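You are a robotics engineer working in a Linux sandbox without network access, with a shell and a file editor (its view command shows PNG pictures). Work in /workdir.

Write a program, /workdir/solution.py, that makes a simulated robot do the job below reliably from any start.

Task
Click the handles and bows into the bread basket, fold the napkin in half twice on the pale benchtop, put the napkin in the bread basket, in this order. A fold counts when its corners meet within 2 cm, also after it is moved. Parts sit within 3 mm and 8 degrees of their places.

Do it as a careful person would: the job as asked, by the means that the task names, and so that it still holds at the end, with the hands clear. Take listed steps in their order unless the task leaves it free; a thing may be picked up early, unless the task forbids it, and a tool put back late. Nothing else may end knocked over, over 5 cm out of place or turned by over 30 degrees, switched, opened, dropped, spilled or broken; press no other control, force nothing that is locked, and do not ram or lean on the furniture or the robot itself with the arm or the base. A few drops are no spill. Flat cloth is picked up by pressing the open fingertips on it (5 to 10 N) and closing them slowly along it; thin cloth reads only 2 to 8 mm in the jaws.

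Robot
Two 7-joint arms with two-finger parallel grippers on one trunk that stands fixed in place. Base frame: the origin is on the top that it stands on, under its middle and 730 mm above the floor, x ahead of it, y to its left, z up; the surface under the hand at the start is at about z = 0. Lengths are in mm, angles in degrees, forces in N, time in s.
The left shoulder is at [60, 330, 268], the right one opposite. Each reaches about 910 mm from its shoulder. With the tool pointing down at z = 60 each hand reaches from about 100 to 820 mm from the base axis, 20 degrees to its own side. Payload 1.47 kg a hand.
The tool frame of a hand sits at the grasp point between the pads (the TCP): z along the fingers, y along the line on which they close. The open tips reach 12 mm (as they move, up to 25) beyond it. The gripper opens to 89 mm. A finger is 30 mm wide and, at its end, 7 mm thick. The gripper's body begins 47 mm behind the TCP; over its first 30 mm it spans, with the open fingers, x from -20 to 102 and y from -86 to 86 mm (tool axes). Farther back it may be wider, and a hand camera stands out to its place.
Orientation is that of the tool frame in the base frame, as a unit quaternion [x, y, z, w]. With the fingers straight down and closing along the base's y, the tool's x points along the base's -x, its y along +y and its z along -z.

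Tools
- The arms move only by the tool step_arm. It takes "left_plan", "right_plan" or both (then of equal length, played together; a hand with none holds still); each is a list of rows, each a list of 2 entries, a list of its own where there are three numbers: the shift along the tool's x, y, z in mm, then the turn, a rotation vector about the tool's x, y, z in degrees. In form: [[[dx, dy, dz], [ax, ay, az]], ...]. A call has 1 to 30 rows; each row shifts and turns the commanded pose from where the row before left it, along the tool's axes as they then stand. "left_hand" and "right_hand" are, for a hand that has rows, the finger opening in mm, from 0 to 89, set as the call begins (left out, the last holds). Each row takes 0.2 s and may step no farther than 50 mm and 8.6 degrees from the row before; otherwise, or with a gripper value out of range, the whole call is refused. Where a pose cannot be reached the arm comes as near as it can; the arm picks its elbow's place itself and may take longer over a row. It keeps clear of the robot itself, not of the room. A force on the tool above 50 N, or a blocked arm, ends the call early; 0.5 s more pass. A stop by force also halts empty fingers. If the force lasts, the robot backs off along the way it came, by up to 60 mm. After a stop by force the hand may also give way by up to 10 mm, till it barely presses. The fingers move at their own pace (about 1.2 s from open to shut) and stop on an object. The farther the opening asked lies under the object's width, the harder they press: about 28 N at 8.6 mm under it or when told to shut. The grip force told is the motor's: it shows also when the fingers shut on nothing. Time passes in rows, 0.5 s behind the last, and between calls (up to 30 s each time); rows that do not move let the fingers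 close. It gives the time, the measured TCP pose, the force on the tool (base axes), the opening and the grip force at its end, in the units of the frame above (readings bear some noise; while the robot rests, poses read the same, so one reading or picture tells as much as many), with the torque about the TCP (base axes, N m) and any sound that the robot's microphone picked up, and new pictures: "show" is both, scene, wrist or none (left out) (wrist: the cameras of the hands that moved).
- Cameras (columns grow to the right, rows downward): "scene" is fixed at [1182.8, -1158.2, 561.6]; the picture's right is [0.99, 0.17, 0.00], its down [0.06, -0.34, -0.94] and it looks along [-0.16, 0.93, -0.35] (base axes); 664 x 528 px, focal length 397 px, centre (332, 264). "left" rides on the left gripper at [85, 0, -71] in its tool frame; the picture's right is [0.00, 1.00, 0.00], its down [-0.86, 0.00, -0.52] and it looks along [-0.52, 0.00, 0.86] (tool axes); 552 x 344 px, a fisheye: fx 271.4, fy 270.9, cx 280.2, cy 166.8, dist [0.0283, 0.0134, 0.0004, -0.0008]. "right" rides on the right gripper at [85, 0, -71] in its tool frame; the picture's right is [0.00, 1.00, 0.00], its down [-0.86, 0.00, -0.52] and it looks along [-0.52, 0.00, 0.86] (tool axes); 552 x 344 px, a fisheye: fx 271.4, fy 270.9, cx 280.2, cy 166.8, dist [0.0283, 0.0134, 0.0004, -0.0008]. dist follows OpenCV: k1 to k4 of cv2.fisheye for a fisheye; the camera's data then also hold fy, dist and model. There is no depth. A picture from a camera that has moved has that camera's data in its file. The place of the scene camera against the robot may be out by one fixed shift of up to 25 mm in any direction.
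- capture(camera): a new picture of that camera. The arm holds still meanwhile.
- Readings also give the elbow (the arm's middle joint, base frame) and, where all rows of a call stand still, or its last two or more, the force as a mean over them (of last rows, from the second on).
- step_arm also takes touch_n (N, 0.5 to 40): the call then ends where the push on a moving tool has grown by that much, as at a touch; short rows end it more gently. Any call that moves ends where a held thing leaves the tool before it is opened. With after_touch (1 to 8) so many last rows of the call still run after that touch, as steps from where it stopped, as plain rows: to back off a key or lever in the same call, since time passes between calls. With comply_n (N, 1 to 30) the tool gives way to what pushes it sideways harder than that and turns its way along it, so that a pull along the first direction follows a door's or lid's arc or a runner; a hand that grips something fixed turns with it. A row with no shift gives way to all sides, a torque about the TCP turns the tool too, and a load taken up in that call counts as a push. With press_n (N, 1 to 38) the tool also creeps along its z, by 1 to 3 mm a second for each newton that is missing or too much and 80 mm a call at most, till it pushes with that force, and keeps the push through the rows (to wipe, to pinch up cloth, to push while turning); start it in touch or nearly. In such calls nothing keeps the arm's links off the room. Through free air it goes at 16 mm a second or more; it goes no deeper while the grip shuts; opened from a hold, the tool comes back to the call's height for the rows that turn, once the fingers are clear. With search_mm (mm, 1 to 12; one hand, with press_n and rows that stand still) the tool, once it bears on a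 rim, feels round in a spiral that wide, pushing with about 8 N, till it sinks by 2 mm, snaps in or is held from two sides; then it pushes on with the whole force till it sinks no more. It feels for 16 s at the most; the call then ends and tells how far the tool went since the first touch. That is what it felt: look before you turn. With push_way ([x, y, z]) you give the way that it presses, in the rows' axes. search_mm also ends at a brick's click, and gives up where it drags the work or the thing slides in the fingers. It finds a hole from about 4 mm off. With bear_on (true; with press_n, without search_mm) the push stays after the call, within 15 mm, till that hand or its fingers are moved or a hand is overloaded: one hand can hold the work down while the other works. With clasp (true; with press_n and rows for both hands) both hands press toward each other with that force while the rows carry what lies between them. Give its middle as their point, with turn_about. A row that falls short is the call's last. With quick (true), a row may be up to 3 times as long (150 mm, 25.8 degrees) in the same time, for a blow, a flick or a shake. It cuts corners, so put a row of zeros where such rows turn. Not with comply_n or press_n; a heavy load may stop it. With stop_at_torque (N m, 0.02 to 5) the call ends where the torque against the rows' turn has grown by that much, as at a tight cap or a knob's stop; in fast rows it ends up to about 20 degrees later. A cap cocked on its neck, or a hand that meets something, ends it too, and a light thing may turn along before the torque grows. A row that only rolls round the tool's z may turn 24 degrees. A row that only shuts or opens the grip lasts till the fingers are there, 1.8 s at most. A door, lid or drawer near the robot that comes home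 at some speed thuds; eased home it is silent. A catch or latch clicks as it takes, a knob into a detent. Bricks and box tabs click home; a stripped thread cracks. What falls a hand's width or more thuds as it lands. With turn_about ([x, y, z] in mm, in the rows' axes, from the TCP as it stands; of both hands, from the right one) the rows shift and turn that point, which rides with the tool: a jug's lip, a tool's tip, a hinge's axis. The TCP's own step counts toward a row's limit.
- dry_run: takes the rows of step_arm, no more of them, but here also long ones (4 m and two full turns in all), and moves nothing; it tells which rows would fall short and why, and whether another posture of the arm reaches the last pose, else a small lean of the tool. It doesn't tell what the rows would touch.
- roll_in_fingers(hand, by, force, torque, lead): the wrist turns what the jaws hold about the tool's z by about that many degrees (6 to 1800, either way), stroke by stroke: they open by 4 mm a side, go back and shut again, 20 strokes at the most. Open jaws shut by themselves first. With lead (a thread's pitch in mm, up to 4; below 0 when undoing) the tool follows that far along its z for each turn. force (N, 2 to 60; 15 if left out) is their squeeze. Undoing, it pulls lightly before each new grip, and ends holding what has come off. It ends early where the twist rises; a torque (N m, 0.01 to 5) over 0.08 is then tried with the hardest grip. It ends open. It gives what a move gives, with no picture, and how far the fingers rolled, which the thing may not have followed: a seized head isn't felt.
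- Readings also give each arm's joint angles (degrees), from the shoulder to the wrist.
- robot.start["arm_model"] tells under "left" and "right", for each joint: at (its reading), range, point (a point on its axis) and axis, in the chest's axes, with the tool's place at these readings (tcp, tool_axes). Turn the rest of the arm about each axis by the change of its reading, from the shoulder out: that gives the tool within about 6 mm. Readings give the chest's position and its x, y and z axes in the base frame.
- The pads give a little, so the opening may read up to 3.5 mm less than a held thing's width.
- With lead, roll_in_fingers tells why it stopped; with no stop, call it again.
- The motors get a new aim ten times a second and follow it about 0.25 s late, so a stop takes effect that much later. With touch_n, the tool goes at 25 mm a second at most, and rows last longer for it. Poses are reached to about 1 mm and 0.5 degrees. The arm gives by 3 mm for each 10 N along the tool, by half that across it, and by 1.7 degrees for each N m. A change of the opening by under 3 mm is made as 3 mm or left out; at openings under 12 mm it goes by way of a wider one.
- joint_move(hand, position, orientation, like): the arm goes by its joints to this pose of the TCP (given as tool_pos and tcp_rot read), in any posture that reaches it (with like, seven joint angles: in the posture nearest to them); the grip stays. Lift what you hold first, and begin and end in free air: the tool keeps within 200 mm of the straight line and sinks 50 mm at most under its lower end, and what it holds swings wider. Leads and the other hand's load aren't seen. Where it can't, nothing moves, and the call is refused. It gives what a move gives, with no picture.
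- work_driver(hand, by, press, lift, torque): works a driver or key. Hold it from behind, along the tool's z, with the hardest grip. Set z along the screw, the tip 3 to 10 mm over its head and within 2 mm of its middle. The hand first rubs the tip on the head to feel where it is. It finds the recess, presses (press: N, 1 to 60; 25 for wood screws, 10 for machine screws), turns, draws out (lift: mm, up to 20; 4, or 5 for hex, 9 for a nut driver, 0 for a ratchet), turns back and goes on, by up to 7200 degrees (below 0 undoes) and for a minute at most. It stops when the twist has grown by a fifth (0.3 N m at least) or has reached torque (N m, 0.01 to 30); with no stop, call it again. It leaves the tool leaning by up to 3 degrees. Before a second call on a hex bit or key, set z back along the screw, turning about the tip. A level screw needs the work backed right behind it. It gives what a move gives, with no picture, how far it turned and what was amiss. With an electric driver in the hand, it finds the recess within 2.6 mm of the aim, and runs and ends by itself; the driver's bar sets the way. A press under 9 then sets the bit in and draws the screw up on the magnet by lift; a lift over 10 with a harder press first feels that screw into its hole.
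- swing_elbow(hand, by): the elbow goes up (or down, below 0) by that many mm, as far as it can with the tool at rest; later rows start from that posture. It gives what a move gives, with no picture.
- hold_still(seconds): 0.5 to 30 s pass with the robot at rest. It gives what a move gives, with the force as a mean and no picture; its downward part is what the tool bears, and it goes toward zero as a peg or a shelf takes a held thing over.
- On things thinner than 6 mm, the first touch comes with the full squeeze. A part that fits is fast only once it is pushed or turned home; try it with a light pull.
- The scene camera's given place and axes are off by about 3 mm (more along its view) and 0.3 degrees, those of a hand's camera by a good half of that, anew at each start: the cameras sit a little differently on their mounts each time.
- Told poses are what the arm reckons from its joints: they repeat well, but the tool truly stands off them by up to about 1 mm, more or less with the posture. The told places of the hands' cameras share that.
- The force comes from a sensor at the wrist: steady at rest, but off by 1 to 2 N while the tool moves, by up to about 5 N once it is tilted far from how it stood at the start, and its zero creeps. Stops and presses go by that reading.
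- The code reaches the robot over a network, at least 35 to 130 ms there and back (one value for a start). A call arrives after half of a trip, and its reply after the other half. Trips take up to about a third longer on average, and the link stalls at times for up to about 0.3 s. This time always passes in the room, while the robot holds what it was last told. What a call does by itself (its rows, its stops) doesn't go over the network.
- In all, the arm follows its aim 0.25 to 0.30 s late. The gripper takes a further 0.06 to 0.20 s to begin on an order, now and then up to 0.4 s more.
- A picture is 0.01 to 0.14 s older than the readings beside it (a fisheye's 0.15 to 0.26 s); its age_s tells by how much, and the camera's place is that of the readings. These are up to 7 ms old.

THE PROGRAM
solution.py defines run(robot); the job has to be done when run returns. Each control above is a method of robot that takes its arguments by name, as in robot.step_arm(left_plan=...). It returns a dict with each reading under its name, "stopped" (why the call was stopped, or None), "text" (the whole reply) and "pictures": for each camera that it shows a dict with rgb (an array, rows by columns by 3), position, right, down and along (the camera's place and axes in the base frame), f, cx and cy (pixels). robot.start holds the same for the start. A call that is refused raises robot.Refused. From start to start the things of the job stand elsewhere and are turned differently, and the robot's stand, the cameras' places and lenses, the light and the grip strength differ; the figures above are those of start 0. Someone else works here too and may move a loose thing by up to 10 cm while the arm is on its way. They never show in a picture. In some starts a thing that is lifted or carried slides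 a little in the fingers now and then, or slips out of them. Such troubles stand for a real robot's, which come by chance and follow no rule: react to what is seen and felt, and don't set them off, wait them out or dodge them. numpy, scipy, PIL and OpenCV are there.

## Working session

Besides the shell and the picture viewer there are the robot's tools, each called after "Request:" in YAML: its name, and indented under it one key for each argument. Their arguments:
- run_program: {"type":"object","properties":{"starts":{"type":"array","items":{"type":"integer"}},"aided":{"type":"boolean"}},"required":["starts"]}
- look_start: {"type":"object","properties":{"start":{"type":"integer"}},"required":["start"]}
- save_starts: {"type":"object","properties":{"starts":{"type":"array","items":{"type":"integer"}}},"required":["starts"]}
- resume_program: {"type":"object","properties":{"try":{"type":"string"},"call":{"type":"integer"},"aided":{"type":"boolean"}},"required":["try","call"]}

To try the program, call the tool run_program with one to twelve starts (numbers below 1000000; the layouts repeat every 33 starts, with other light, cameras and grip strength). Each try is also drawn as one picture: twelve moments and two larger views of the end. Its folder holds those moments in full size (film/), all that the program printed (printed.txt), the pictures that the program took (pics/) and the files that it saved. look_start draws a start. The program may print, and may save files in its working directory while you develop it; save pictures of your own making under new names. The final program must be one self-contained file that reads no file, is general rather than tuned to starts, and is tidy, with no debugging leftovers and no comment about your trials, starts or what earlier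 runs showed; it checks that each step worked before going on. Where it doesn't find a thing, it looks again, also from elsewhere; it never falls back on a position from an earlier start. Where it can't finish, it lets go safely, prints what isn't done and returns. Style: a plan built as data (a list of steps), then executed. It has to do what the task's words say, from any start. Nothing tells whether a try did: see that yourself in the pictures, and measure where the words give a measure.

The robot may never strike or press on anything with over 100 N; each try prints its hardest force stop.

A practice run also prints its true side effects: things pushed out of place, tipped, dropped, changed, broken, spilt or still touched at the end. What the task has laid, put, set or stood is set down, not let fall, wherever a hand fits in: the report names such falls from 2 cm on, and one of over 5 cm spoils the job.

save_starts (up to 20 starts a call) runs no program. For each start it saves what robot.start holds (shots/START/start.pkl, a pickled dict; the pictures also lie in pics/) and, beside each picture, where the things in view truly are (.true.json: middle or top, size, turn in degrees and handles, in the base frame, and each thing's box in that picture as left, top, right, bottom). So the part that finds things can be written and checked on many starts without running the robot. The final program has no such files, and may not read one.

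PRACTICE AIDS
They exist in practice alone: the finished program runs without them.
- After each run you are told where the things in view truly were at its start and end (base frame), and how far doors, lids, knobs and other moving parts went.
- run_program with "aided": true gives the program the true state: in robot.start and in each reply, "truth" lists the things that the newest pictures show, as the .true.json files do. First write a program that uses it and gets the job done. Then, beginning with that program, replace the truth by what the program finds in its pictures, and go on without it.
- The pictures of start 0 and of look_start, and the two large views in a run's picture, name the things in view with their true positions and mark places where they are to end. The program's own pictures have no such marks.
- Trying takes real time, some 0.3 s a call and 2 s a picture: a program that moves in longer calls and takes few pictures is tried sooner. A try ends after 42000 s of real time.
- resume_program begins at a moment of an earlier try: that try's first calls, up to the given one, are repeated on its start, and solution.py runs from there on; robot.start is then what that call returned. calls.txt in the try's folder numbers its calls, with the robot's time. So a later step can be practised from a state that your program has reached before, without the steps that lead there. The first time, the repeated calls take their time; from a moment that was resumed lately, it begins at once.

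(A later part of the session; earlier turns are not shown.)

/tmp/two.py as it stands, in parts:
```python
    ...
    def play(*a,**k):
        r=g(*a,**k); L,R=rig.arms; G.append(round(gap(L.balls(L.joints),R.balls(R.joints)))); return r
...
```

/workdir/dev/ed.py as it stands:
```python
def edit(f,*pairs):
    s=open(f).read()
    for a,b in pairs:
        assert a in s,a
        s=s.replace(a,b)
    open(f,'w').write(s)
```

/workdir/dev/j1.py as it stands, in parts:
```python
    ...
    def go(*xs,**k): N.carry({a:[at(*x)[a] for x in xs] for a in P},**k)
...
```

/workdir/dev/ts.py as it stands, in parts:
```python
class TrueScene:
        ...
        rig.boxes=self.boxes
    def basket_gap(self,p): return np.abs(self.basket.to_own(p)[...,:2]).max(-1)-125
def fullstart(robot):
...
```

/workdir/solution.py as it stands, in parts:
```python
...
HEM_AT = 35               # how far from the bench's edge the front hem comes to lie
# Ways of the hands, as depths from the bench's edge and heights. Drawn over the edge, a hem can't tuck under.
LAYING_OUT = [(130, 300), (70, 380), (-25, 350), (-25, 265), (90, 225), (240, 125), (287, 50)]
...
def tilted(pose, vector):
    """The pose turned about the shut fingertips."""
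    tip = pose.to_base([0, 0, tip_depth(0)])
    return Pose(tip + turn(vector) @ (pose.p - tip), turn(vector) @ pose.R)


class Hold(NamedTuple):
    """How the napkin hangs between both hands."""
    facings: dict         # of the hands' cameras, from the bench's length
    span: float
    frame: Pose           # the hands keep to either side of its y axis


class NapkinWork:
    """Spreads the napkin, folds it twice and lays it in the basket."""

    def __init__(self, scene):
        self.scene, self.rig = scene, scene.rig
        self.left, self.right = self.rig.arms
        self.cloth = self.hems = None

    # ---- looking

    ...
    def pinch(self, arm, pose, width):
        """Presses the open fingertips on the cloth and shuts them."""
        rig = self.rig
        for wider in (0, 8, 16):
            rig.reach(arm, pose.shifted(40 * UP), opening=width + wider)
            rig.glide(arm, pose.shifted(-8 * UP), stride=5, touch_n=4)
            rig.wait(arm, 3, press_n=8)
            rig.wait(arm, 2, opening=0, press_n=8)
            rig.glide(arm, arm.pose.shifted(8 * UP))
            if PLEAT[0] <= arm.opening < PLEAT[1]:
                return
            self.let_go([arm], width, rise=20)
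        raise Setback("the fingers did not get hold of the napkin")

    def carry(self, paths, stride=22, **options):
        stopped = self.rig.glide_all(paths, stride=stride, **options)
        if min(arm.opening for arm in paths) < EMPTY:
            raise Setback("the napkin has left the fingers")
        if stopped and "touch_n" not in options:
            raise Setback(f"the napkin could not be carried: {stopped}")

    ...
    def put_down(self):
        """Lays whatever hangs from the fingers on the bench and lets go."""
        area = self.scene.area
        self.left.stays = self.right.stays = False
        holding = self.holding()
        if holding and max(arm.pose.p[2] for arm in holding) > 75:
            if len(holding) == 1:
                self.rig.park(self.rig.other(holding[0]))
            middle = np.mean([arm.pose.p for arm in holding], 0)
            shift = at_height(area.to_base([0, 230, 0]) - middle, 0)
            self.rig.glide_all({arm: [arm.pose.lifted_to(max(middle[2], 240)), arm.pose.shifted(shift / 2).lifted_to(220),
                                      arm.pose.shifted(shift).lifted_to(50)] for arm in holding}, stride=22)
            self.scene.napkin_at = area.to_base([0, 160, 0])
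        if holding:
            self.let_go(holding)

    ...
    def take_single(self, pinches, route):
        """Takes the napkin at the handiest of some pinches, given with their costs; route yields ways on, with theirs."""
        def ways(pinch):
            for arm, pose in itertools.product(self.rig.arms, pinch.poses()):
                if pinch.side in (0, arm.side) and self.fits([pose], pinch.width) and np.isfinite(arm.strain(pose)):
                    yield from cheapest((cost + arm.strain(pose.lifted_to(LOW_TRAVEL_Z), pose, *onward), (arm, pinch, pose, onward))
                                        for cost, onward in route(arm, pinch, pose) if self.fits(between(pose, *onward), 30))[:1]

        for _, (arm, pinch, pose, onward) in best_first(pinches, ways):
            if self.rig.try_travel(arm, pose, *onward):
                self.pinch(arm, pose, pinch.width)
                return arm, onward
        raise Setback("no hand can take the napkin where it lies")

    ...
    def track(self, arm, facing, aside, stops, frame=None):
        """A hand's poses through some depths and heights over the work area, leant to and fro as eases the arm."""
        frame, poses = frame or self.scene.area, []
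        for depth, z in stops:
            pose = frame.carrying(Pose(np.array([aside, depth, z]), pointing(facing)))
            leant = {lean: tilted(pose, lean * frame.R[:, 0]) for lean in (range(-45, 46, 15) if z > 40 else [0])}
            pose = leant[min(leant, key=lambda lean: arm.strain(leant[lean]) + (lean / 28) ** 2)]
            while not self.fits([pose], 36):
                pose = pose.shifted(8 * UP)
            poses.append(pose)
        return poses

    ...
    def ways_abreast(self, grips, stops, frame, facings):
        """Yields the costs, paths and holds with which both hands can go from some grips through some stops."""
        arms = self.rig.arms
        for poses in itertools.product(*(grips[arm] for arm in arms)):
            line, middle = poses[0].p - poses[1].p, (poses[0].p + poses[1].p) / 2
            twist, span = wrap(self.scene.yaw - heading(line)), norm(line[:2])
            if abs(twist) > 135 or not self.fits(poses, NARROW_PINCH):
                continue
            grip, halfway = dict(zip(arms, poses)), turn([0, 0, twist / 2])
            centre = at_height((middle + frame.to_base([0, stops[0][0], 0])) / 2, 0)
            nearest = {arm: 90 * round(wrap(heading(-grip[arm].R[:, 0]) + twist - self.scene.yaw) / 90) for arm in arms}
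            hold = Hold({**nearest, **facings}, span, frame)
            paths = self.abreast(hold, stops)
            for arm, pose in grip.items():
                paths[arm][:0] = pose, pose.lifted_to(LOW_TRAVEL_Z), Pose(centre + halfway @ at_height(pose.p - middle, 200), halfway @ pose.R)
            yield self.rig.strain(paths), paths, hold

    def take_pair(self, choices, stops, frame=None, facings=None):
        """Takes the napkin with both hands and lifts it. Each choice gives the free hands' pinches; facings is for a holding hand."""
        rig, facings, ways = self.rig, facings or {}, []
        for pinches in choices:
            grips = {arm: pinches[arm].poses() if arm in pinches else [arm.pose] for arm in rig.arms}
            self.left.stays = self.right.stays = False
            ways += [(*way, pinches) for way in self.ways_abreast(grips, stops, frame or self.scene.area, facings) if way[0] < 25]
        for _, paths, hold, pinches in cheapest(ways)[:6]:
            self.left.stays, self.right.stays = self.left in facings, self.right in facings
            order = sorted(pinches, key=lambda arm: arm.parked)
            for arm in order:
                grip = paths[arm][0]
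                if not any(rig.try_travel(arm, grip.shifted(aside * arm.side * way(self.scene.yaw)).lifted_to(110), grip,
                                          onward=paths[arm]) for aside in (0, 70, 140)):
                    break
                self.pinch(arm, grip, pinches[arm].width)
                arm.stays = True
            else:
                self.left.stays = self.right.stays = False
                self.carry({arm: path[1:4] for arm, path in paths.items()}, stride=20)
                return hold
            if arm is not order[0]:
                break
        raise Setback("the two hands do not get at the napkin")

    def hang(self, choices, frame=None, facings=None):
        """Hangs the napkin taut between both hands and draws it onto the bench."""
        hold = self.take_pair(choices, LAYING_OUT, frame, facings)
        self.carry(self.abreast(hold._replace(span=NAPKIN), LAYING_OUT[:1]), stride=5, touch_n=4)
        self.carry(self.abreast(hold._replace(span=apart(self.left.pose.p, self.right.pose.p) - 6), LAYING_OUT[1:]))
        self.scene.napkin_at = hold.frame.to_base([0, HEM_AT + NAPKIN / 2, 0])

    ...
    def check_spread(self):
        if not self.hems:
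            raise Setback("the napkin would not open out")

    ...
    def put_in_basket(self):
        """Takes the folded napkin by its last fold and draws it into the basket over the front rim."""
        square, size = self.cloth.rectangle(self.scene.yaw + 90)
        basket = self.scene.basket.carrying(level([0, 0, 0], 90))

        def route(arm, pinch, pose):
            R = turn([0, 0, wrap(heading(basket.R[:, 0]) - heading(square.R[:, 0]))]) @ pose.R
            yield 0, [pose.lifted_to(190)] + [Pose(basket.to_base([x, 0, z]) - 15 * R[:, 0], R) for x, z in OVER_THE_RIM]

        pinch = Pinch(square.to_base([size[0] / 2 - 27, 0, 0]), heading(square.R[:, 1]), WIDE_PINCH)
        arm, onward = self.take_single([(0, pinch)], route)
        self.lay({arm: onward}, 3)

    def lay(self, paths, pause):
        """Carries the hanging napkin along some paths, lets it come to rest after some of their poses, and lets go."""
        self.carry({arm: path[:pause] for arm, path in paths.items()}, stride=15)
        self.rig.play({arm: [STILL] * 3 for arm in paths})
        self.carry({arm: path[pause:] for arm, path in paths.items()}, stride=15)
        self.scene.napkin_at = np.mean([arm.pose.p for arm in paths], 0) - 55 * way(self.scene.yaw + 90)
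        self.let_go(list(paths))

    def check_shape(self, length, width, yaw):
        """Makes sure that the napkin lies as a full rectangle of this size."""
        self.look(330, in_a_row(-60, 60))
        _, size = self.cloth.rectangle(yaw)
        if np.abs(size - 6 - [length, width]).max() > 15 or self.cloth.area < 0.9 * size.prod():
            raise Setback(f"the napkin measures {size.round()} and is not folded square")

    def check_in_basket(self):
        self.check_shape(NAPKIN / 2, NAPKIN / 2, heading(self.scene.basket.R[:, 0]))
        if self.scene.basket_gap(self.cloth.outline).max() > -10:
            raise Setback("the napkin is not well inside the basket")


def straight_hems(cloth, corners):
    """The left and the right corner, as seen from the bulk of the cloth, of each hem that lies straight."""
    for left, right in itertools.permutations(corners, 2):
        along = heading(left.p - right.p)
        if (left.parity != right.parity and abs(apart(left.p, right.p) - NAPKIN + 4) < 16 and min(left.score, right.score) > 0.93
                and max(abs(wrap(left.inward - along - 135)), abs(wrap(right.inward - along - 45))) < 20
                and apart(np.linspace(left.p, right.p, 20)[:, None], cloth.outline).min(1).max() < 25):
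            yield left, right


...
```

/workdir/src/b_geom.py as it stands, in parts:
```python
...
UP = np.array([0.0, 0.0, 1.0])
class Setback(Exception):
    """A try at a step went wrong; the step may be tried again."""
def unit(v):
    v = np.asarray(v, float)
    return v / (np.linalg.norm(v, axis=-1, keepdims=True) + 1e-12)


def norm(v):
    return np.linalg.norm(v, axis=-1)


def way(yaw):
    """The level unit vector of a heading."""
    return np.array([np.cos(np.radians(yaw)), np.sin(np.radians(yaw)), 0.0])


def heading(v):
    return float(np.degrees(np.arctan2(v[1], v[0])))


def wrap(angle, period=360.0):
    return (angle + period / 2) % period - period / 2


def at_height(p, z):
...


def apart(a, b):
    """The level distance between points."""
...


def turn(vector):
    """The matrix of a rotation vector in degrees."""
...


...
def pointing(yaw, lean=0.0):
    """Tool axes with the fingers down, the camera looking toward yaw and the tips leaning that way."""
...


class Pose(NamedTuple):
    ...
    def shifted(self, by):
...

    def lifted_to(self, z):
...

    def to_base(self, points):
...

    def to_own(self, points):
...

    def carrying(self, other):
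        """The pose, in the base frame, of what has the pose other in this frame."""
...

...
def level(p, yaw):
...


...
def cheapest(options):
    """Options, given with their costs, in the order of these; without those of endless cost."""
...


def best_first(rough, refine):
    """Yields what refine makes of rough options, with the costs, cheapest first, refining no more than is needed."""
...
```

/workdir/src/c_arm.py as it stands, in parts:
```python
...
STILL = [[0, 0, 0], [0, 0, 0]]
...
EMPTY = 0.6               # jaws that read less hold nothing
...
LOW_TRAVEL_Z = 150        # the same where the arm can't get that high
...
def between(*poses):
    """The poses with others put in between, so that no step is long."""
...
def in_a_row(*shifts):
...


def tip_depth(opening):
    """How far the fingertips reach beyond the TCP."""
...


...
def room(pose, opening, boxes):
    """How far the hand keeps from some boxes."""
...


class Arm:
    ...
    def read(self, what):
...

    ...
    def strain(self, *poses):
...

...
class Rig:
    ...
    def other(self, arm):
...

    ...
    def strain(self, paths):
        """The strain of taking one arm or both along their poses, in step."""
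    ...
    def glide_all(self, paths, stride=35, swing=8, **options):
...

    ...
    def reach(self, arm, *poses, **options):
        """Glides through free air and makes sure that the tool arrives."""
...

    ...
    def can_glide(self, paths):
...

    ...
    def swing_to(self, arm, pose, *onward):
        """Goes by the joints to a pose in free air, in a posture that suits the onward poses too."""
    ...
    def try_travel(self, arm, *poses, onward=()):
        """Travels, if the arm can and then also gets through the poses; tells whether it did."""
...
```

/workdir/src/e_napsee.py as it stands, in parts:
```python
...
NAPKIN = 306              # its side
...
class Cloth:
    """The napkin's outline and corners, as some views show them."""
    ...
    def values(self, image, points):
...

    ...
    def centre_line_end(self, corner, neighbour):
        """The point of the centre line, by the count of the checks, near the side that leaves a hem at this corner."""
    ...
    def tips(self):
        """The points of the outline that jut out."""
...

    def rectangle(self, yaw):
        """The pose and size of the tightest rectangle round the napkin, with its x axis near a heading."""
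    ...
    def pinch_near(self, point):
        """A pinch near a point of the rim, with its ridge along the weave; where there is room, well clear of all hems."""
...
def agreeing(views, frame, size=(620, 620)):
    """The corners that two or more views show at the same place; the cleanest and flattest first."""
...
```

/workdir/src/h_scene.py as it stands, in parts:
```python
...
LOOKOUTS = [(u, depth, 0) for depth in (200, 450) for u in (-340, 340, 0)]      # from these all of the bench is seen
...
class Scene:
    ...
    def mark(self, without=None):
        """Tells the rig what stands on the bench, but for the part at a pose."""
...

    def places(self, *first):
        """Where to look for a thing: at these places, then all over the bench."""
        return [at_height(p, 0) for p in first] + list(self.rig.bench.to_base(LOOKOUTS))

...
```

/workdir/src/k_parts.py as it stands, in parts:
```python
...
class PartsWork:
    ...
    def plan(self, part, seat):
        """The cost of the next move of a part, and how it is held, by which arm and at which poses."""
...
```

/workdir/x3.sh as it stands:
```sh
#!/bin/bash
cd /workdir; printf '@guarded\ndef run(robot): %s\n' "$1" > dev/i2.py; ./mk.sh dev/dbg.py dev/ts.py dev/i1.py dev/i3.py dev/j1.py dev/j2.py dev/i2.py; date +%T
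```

View /workdir/v/s1.png

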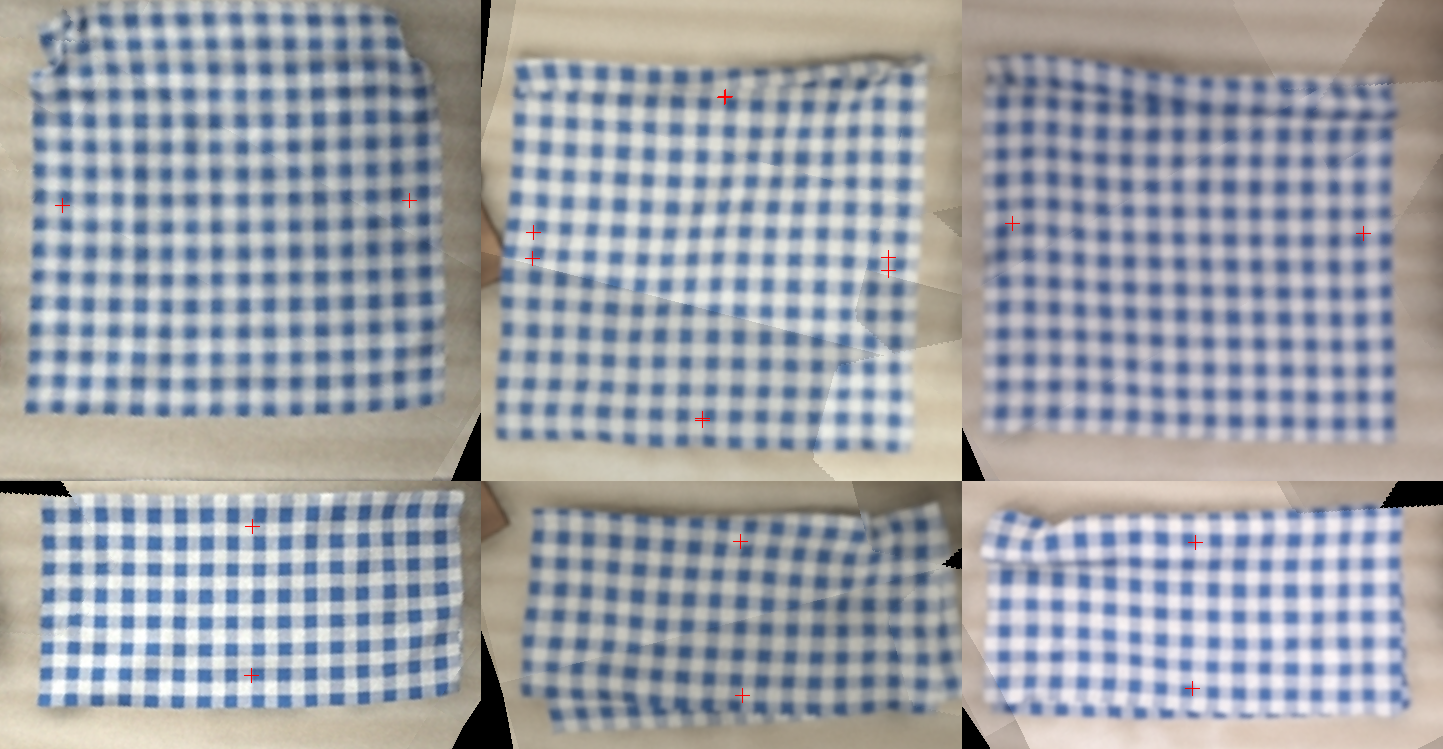

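```bash
cd /workdir && cat > src/m_napkin.py <<'E'
# ---------------------------------------------------------------- handling the napkin

NARROW_PINCH = 32         # takes the top layer
WIDE_PINCH = 58           # takes all layers
PLEAT = 1.3, 13           # what the jaws read on a pleat, at least and at most
INSET = 16                # of a pinch at a corner: from one hem ...
LIP = 25                  # ... and from the hem that its ridge runs along
HEM_SPAN = 280            # between two hands that hold the ends of a hem
LONGEST_SPAN = 350
# Ways of the hands, as depths from the bench's edge and heights. Drawn over the edge, a hem can't tuck under.
LAYING_OUT = [(130, 300), (70, 380), (-25, 350), (-25, 230), (90, 195), (240, 115), (287, 50)]
FOLDING = [(90, 200), (-25, 195), (-25, 132), (45, 118), (155, 48), (180, 36)]
# Ways along a line, as distances, heights and shares of the hands' lean.
FOLDING_AGAIN = [(-110, 195, 0), (-110, 175, 0), (-60, 150, 0), (0, 110, 0.3), (70, 52, 0.8), (100, 38, 1)]
OVER_THE_RIM = [(-160, 215, 0), (-160, 150, 0), (-90, 135, 0), (-10, 105, 0), (35, 55, 0), (52, 40, 0)]


class OutOfReach(Setback):
    """No way was found to begin a move, and nothing has been touched."""


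class Pinch(NamedTuple):
    p: np.ndarray
    ridge: float          # heading of the pleat; it forms best along the weave
    width: float = NARROW_PINCH

    def poses(self):
        return [Pose(at_height(self.p, tip_depth(self.width)), pointing(self.ridge + flip)) for flip in (0, 180)]


class Hold(NamedTuple):
    """How the napkin hangs between both hands."""
    facings: dict         # of the hands' cameras, from the bench's length
    span: float


def tilted(pose, vector):
    """The pose turned about the shut fingertips."""
    tip = pose.to_base([0, 0, tip_depth(0)])
    return Pose(tip + turn(vector) @ (pose.p - tip), turn(vector) @ pose.R)


def drawn_along(line, grip, stops, lean=0):
    """The poses, at some stops along the x axis of a frame, of a hand that has a pose in that frame."""
    return [line.carrying(tilted(grip.shifted([x, 0, 0]).lifted_to(z), [0, lean * share, 0])) for x, z, share in stops]


class NapkinWork:
    """Spreads the napkin, folds it twice and lays it in the basket."""

    def __init__(self, scene):
        self.scene, self.rig = scene, scene.rig
        self.left, self.right = self.rig.arms
        self.cloth = self.hem = None

    def look(self, distance=420, shifts=in_a_row(-100, 0, 100)):
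        """Finds the napkin as it lies now, with a hand that doesn't hold it; gives the views."""
        free = [arm for arm in self.rig.arms if not arm.stays]
        for place in self.scene.places(self.scene.napkin_at):
            with contextlib.suppress(Setback):
                for farther in (0, 40, 90):
                    views = self.rig.look(place, distance + farther, shifts, free)
                    self.cloth = Cloth(views, level(place, self.scene.yaw))
                    self.scene.napkin_at = place = at_height(self.cloth.middle, 0)
                    if self.cloth.whole or len(free) == 1:
                        break
                return views
            if len(free) == 1:
                break
        raise Setback("the napkin is nowhere to be seen")

    # ---- pinching

    def gather(self, grips, width, to=0):
        """Presses the open fingertips on the cloth, draws them together and eases off."""
        rig = self.rig
        rig.play({arm: [STILL] for arm in grips}, opening=width)
        rig.glide_all({arm: [pose.lifted_to(tip_depth(width) - 8)] for arm, pose in grips.items()}, stride=5, touch_n=4)
        rig.play({arm: [STILL] * 4 for arm in grips}, press_n=7)
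        rig.play({arm: [STILL] * 2 for arm in grips}, opening=to, press_n=7)
        rig.glide_all({arm: [pose.lifted_to(arm.pose.p[2] + 9)] for arm, pose in grips.items()})

    def pinch(self, arm, pose, width):
        for wider in (0, 8, 16):
            self.rig.reach(arm, pose.shifted(35 * UP), opening=width + wider)
            self.gather({arm: pose}, width + wider)
            if PLEAT[0] <= arm.opening < PLEAT[1]:
                return
            self.let_go([arm], width, rise=20)
        raise Setback("the fingers did not get hold of the napkin")

    def pinch_both_layers(self, grips):
        """A pleat that is first gathered loosely takes the lower layer up with it."""
        self.gather(grips, 40, to=14)
        self.gather(grips, 44)

    def carry(self, paths, stride=22, **options):
        stopped = self.rig.glide_all(paths, stride=stride, **options)
        if min(arm.opening for arm in paths) < EMPTY:
            raise Setback("the napkin has left the fingers")
        if stopped and "touch_n" not in options:
            raise Setback(f"the napkin could not be carried: {stopped}")

    def let_go(self, arms, opening=34, rise=70):
        for _ in range(3):
            self.rig.play({arm: [STILL] * 2 for arm in arms}, opening=opening)
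            if min(arm.opening for arm in arms) > opening - 6:
                break
            self.rig.glide_all({arm: [arm.pose.shifted(8 * UP)] for arm in arms})
        self.rig.glide_all({arm: [arm.pose.shifted(-rise * arm.pose.R[:, 2])] for arm in arms}, stride=20)
        for arm in arms:
            arm.stays = False

    def holding(self):
        return [arm for arm in self.rig.arms if EMPTY < arm.opening < 15]

    def put_down(self):
        """Lays whatever hangs from the fingers on the bench and lets go."""
        area = self.scene.area
        self.left.stays = self.right.stays = False
        holding = self.holding()
        middle = np.mean([arm.pose.p for arm in holding or self.rig.arms], 0)
        if holding and (middle[2] > 140 or area.to_own(middle)[1] < 20):
            self.scene.napkin_at = area.to_base([0, 160, 0])
            shift = at_height(area.to_base([0, 240, 0]) - middle, 0) @ np.outer(area.R[:, 1], area.R[:, 1])
            self.rig.glide_all({arm: [arm.pose.lifted_to(max(middle[2], 240)), arm.pose.shifted(shift / 2).lifted_to(220),
                                      arm.pose.shifted(shift).lifted_to(60)] for arm in self.rig.arms if not arm.parked}, stride=22)
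        if holding:
            self.let_go(holding)

    def fits(self, poses, opening):
        return all(room(pose, opening, self.rig.boxes) > 5 for pose in poses)

    # ---- with one hand

    def take_single(self, pinches, route):
        """Takes the napkin at the handiest of some pinches, given with their costs; route yields ways on, with theirs."""
        def ways(pinch):
            for arm, pose in itertools.product(self.rig.arms, pinch.poses()):
                if self.fits([pose], pinch.width) and np.isfinite(arm.strain(pose)):
                    yield from cheapest((cost + arm.strain(pose.lifted_to(LOW_TRAVEL_Z), pose, *onward), (arm, pinch, pose, onward))
                                        for cost, onward in route(arm, pose) if self.fits(between(pose, *onward), 30))[:1]

        for _, (arm, pinch, pose, onward) in best_first(pinches, ways):
            if self.rig.try_travel(arm, pose, *onward):
                self.pinch(arm, pose, pinch.width)
                return arm, onward
        raise OutOfReach("no hand can take the napkin where it lies")

    def draw_out(self, ends):
        """Draws the napkin by its nearest end to where both hands get at it; gives the hand that holds it."""
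        area = self.scene.area

        def route(arm, pose):
            for (cost, aside), twist in itertools.product(enumerate((125, 70)), (0, 45, -45)):
                end = Pose(area.to_base([aside * arm.side, 50, 50]), turn([0, 0, twist]) @ pose.R)
                yield 2 * cost + abs(twist) / 45, [pose.lifted_to(65), end]

        arm, onward = self.take_single([(area.to_own(end.p)[1] / 25, end.pinch(self.cloth.middle)) for end in ends], route)
        self.carry({arm: onward})
        self.scene.napkin_at = onward[1].p + 150 * unit(onward[0].p - onward[1].p)
        return arm

    # ---- with both hands

    def track(self, arm, facing, span, stops):
        """A hand's poses through some depths and heights over the work area, leant to and fro as eases the arm."""
        area, poses = self.scene.area, []
        for depth, z in stops:
            pose = area.carrying(Pose(np.array([arm.side * span / 2, depth, z]), pointing(facing)))
            leant = {lean: tilted(pose, lean * area.R[:, 0]) for lean in (range(-45, 46, 15) if z > 40 else [0])}
            pose = next(best_first([(2 + (lean / 28) ** 2, lean) for lean in leant],
                                   lambda lean: [(min(arm.strain(leant[lean]), 1e3) - 2, leant[lean])]))[1]
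            while not self.fits([pose], 36):
                pose = pose.shifted(8 * UP)
            poses.append(pose)
        return poses

    def abreast(self, hold, stops):
        return {arm: self.track(arm, hold.facings[arm], hold.span, stops) for arm in self.rig.arms}

    def ways_abreast(self, grips, stops, wrings):
        """Yields the costs, paths and holds with which both hands can go from some grips through some stops."""
        arms = self.rig.arms
        left, right = (grips[arm][0].p for arm in arms)
        twist, span, middle = wrap(self.scene.yaw - heading(left - right)), apart(left, right), (left + right) / 2
        centre, halfway = at_height((middle + self.scene.area.to_base([0, stops[0][0], 0])) / 2, 0), turn([0, 0, twist / 2])

        def ways(option):
            arm, pose, wring = option
            facing = 90 * round(wrap(heading(-pose.R[:, 0]) + twist - self.scene.yaw) / 90) + wring
            path = [pose, pose.lifted_to(LOW_TRAVEL_Z), Pose(centre + halfway @ at_height(pose.p - middle, 200), halfway @ pose.R),
                    *self.track(arm, facing, span, stops[:1]), *self.track(arm, facing, max(span, 260), stops[1:])]
            return [(arm.strain(*path), (abs(wring) / 20, path, facing))]

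        options = [[(abs(wring) / 20, (arm, pose, wring)) for pose in grips[arm] for wring in wrings
                    if self.fits([pose], NARROW_PINCH) and np.isfinite(arm.strain(pose))] for arm in arms]
        if abs(twist) < 135 and all(options):
            for pair in itertools.product(*(itertools.islice(best_first(some, ways), 2) for some in options)):
                costs, paths, facings = zip(*(found for _, found in pair))
                yield sum(costs) + self.rig.strain(dict(zip(arms, paths))), dict(zip(arms, paths)), Hold(dict(zip(arms, facings)), span)

    def take_pair(self, choices, stops, wrings=(0,)):
        """Takes the napkin with both hands and lifts it. Each choice gives a cost and the pinches of the hands that are free."""
        rig = self.rig

        def ways(pinches):
            self.left.stays = self.right.stays = False
            grips = {arm: pinches[arm].poses() if arm in pinches else [arm.pose] for arm in rig.arms}
            return [(cost, (paths, hold, pinches)) for cost, paths, hold in self.ways_abreast(grips, stops, wrings) if cost < 30]

        for _, (paths, hold, pinches) in itertools.islice(best_first(choices, ways), 6):
            self.left.stays, self.right.stays = self.left not in pinches, self.right not in pinches
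            order = sorted(pinches, key=lambda arm: arm.parked)
            for arm in order:
                grip = paths[arm][0]
                if not any(rig.try_travel(arm, grip.shifted(aside * arm.side * way(self.scene.yaw)).lifted_to(110), grip,
                                          onward=paths[arm]) for aside in (0, 70, 140)):
                    break
                self.pinch(arm, grip, pinches[arm].width)
                arm.stays = True
            else:
                self.left.stays = self.right.stays = False
                self.carry({arm: path[1:4] for arm, path in paths.items()}, stride=20)
                return hold
            if arm is not order[0]:
                raise Setback("the second hand does not get at the napkin")
        raise OutOfReach("the two hands do not get at the napkin")

    def hang(self, choices):
        """Hangs the napkin taut between both hands and draws it onto the bench."""
        hold = self.take_pair(choices, LAYING_OUT, wrings=(0, 90, -90))
        self.carry(self.abreast(hold._replace(span=LONGEST_SPAN), LAYING_OUT[:1]), stride=5, touch_n=4)
        self.carry(self.abreast(hold._replace(span=apart(self.left.pose.p, self.right.pose.p) - 6), LAYING_OUT[1:]))
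        self.scene.napkin_at = self.scene.area.to_base([0, 170, 0])

    # ---- steps

    def spread(self):
        """Hangs the napkin from corner after corner, till its front half lies flat.

        Whatever it hangs from, a corner comes to lie free at the far end. One hand keeps its hold while the other takes that."""
        self.scene.forget_heap()
        keeper, spent = None, []
        for _ in range(10):
            corners = agreeing(self.look(), self.cloth.plan.frame)
            hems = list(straight_hems(self.cloth, corners))
            if keeper and hems:
                self.put_down()
                keeper = None
            self.hem = next((hem for hem in hems if lies_flat(self.cloth, hem, self.scene.yaw)), None)
            if self.hem:
                return
            ends = loose_ends(self.cloth, corners, self.scene.area)
            try:
                if keeper:
                    self.hang([(cost, {self.rig.other(keeper): pinch}) for cost, pinch in next_pinches(ends, keeper.pose.p, spent)])
                else:
                    self.hang([(cost, dict(zip(self.rig.arms, pair))) for cost, pair in pinch_pairs(ends, hems)])
                older = keeper or max(self.rig.arms, key=lambda arm: arm.opening)
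                keeper, spent = self.rig.other(older), [older.pose.p]
                self.let_go([older], 45)
            except OutOfReach:
                self.put_down()
                keeper, spent = None if keeper else self.draw_out(ends), []
            if keeper:
                keeper.stays = True

    def check_spread(self):
        if not self.hem:
            raise Setback("the napkin would not open out")

    def fold_once(self):
        """Lifts the napkin by the ends of its centre line, so that the halves fall together, and lays it on its side."""
        ends = [self.cloth.centre_line_end(*corners) for corners in (self.hem, self.hem[::-1])]
        pinches = [Pinch(p, heading(ends[0] - ends[1])) for p in ends]
        hold = self.take_pair([(0, dict(zip(self.rig.arms, pinches)))], FOLDING)
        self.lay(self.abreast(hold, FOLDING), 3)
        self.scene.napkin_at = self.scene.area.to_base([0, 115, 0])

    def ways_across(self, middle, span):
        """Yields the ways in which both hands can lift the strip by a line across it and lay it down lengthwise."""
        def ways(option):
            sense, line, lean = option
            paths = {}
            for arm in self.rig.arms:
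                grip = Pose(np.array([0, sense * arm.side * span / 2, tip_depth(40)]), pointing(-90 * sense * arm.side))
                pose, back = middle.carrying(grip), round(line.R[:, 0] @ middle.R[:, 0])
                paths[arm] = [pose.shifted(100 * arm.side * middle.R[:, 0] + 20 * pose.R[:, 0]).lifted_to(LOW_TRAVEL_Z),
                              pose.lifted_to(85), pose, pose.lifted_to(195),
                              *drawn_along(line, level([0, 0, 0], 90 - 90 * back).carrying(grip), FOLDING_AGAIN, lean)]
            return [(self.rig.strain(paths), (paths, line))] if all(self.fits(path, 36) for path in paths.values()) else []

        options = [(abs(twist) / 20 + norm(shift) / 50 + (40 - lean) / 10,
                    (sense, middle.carrying(level(shift, twist + back)), lean))
                   for sense, back, twist, lean in itertools.product((1, -1), (0, 180), (0, 25, -25), (40, 20, 0))
                   for shift in ([0, 0, 0], [45, 0, 0], [-45, 0, 0])]
        return best_first(options, ways)

    def fold_again(self):
        """The same across the middle of the strip."""
        rig = self.rig
        strip, size = self.cloth.rectangle(self.scene.yaw)
        hems, crease = (self.cloth.halfway(strip.to_base([0, side * (size[1] / 2 - 25), 0]), heading(strip.R[:, 0])) for side in (-1, 1))
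        middle = level(at_height((hems + crease) / 2, 0), heading(crease - hems) - 90)
        for _, (paths, line) in itertools.islice(self.ways_across(middle, size[1] - 23), 4):
            first, second = sorted(paths, key=lambda arm: middle.to_own(paths[arm][2].p)[1])
            if rig.try_travel(first, paths[first][0], onward=paths[first]):
                rig.reach(first, paths[first][0])
                rig.swing_to(second, *paths[second])
                if rig.can_glide(paths):
                    break
        else:
            raise OutOfReach("the two hands do not get at the strip")
        rig.glide_all({arm: [path[1], path[2].lifted_to(45)] for arm, path in paths.items()}, opening=40)
        self.pinch_both_layers({arm: path[2] for arm, path in paths.items()})
        self.lay({arm: path[3:] for arm, path in paths.items()}, 3)
        rig.glide_all({arm: [arm.pose.shifted(70 * arm.side * middle.R[:, 0]).lifted_to(LOW_TRAVEL_Z)] for arm in paths})
        self.scene.napkin_at, self.nose = line.to_base([40, 0, 0]), heading(line.R[:, 0])

    def put_in_basket(self):
        """Takes the folded napkin by its last fold and draws it into the basket over the front rim."""
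        square, size = self.cloth.rectangle(self.nose)
        line = self.scene.basket.carrying(level([0, 0, 0], 90))
        pinch = Pinch(square.to_base([size[0] / 2 - 27, 0, 0]), heading(square.R[:, 1]), WIDE_PINCH)

        def route(arm, pose):
            grip = Pose(np.zeros(3), square.R.T @ pose.R)
            yield 0, [pose.lifted_to(190), *drawn_along(line, grip.shifted(-15 * grip.R[:, 0]), OVER_THE_RIM)]

        arm, onward = self.take_single([(0, pinch)], route)
        self.lay({arm: onward}, 3)
        self.scene.napkin_at = line.p

    def lay(self, paths, pause):
        """Carries the hanging napkin along some paths, lets it come to rest after some of their poses, and lets go."""
        self.carry({arm: path[:pause] for arm, path in paths.items()}, stride=15)
        self.rig.play({arm: [STILL] * 3 for arm in paths})
        self.carry({arm: path[pause:] for arm, path in paths.items()}, stride=15)
        self.let_go(list(paths))

    def check_shape(self, length, width, yaw):
        """Makes sure that the napkin lies as a full rectangle of this size."""
        self.look(330, in_a_row(-60, 60))
        _, size = self.cloth.rectangle(yaw)
        if np.abs(size - 6 - [length, width]).max() > 15 or self.cloth.area < 0.9 * size.prod():
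            raise Setback(f"the napkin measures {size.round()} and is not folded square")

    def check_in_basket(self):
        self.check_shape(NAPKIN / 2, NAPKIN / 2, heading(self.scene.basket.R[:, 0]))
        if self.scene.basket_gap(self.cloth.outline).max() > -10:
            raise Setback("the napkin is not well inside the basket")


# ---------------------------------------------------------------- choosing where to take the napkin

class End(NamedTuple):
    """A corner of the napkin, or a tip of its outline that may hide one."""
    p: np.ndarray
    doubt: float
    corner: Corner = None
    tip_pinch: Pinch = None

    def pinch(self, toward):
        """At a corner, the pinch has its ridge along the hem that leads toward a place."""
        if self.corner is None:
            return self.tip_pinch
        side = 1 if wrap(heading(toward - self.p) - self.corner.inward) > 0 else -1
        along, inward = self.corner.inward + 45 * side, self.corner.inward - 45 * side
        return Pinch(self.p + INSET * way(along) + LIP * way(inward), along)


def loose_ends(cloth, corners, area):
    ends = [End(corner.p, 100 * max(0, 0.975 - corner.score), corner) for corner in corners[:4]]
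    ends += [End(p, 9, None, cloth.pinch_near(p)) for p in cloth.tips() if all(apart(p, end.p) > 50 for end in ends)]
    return [end for end in ends if area.to_own(end.pinch(cloth.middle).p)[1] > 15]


def pinch_pairs(ends, hems):
    """Yields pairs of pinches with their costs: best at neighbouring corners with a straight hem between them."""
    corners = [end for end in ends if end.corner]
    for a, b in itertools.permutations(corners if len(corners) > 1 else ends, 2):
        straight = any(a.corner is one and b.corner is other or a.corner is other and b.corner is one for one, other in hems)
        neighbours = a.corner and b.corner and a.corner.parity != b.corner.parity
        if apart(a.p, b.p) > 150:
            yield a.doubt + b.doubt + (0 if straight else 5 if neighbours else 10), (a.pinch(b.p), b.pinch(a.p))


def next_pinches(ends, held, spent):
    """Yields pinches with their costs: best a hem's length from the hand that holds on, and far from where the other let go."""
    for end in ends:
        far = min(apart(end.p, p) for p in [held] + spent)
        if far > 80 and apart(end.p, held) > 160:
            yield end.doubt + max(0, HEM_SPAN - far) / 15, end.pinch(held)


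def straight_hems(cloth, corners):
    """The left and the right corner, as seen from the bulk of the cloth, of each hem that lies straight."""
    for left, right in itertools.permutations(corners, 2):
        along = heading(left.p - right.p)
        if (left.parity != right.parity and abs(apart(left.p, right.p) - NAPKIN) < 20 and min(left.score, right.score) > 0.93
                and max(abs(wrap(left.inward - along - 135)), abs(wrap(right.inward - along - 45))) < 20
                and apart(np.linspace(left.p, right.p, 20)[:, None], cloth.outline).min(1).max() < 25):
            yield left, right


def lies_flat(cloth, hem, yaw):
    """Whether a hem runs along a heading, with a good half of the napkin flat and whole behind it."""
    left, right = (corner.p for corner in hem)
    frame, half = level((left + right) / 2, heading(left - right)), apart(left, right) / 2
    rim = frame.to_base([(side * half, depth, 0) for side in (1, -1) for depth in range(0, 220, 20)] + [(x, 0, 0) for x in range(-120, 121, 40)])
    return (abs(wrap(heading(left - right) - yaw)) < 25 and cloth.area > 0.8 * NAPKIN ** 2
            and apart(rim[:, None], cloth.outline).min(1).max() < 18)

E
python3 - <<'E'
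exec(open('dev/ed.py').read())
edit('src/h_scene.py',('''    def places(self, *first):''','''    def forget_heap(self):
        self.heap = None
        self.mark()

    def places(self, *first):'''))
edit('src/m_napkin.py',('self.cloth = self.hem = None','self.cloth = self.hem = None\n        self.nose = 0             # the heading in which its last fold lies'))
edit('dev/ts.py',('''    def basket_gap(self,p)''','''    def forget_heap(self): pass
    def places(self,*f): return [at_height(p,0) for p in f]+list(self.rig.bench.to_base(LOOKOUTS))
    def basket_gap(self,p)'''))
E
grep -n "covers" src/*.py; cat /tmp/two.py | head -30; cat /tmp/mk.py | head -40
```

```text
import sys; sys.path.insert(0,'dev')
from mock import *
exec(open('dev/j1.py').read()); exec(open('dev/j2.py').read()); SHOTS=[]
import os; os.chdir('/tmp'); keep=lambda *a,**k:0
for n in (2,4,14,17,18,20):
    m,rig,scene=mock(n); rig.pic={'rgb':np.zeros((4,4,3),np.uint8)}
    rescene=lambda r,bench:(rig,scene)
    strip_truth=lambda rig,a: rig.bench.to_base(np.array([[-153,39,5],[163,50,2],[163,51,1],[-148,44,3.]]))
    g=rig.play; G=[]
    def play(*a,**k):
        r=g(*a,**k); L,R=rig.arms; G.append(round(gap(L.balls(L.joints),R.balls(R.joints)))); return r
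    rig.play=play
    try: trials2(m,[(v_lead,{},-2)])
    except Exception as e: print(repr(e))
    print(n,G)
exec(open('/workdir/dev/mock.py').read())
import time
_sw=Rig.swing_to
def sw(self,arm,pose,*on):
    try: _sw(self,arm,pose,*on)
    except Setback as e:
        if "in the way" in str(e):
            st=arm.posture(pose,*on)[1]; o=self.other(arm); print("\n",np.degrees(arm.joints),np.degrees(st[0]),[round(gap(arm.balls(q)[2:],o.balls(o.joints)[2:])) for q in np.linspace(arm.joints,st[0],12)])
        raise
Rig.swing_to=sw
for n in map(int,sys.argv[1:]):
    m,rig,scene=mock(n); N=NapkinWork(scene); B=rig.bench
    c=np.array(find(m.T,'napkin')[0]['own_corners']); t0=time.time()
    mid=at_height(scene.napkin_at,0)
    class C: pass
    N.cloth=C(); N.cloth.outline=np.linspace(c[2],c[3],50); N.cloth.middle=mid; N.cloth.pinch_near=lambda p:Pinch(at_height(p,0),0)
    corners=[Corner(at_height(c[2],0),heading(mid-c[2]),0,0.985),Corner(at_height(c[3],0),heading(mid-c[3]),1,0.97)]
    wp=N.pinch; N.pinch=lambda a,p,w:(print('  pinch',a.name[0],B.to_own(p.p)[:2].round(),end=''),wp(a,p,w))
    wa=N.ways_abreast
    def w2(*a):
        r=wa(*a); len(a[1])>6 and print(' ways',[(round(float(s),1),list(h.facings.values())) for s,p,h in r],end=''); return r
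    N.ways_abreast=w2
    N.look=lambda *a:None; N.cloth.plan=C(); N.cloth.plan.frame=None; agreeing=lambda *a:corners
    N.inner_rim=lambda h:[Pinch(at_height(h.pose.p,0)+225*way(scene.yaw-90-31*h.side),scene.yaw+59*h.side)]
    N.hem_end=lambda h:[corner_pinch(Corner(at_height(h.pose.p,0)+B.R@[25*h.side,-290,0],scene.yaw+90+45*h.side,0,1),-h.side)]
    ta=rig.travel_all
    def t2(p):
        try: ta(p)
        except Setback as e: print(' [',e,']',end=''); raise
    rig.travel_all=t2
    print(n,[np.round(N.lane(a,f),1).tolist() for a in rig.arms for f in (0,180)],end='')
    try:
        N.spread(); N.lower_corner=lambda a:Corner(B.to_base([151*a.side,35,0]),0,0,1); N.fold_once(); print(' ok %.0fs'%(time.time()-t0))
    except Setback as e: print(' FAIL',e)
```

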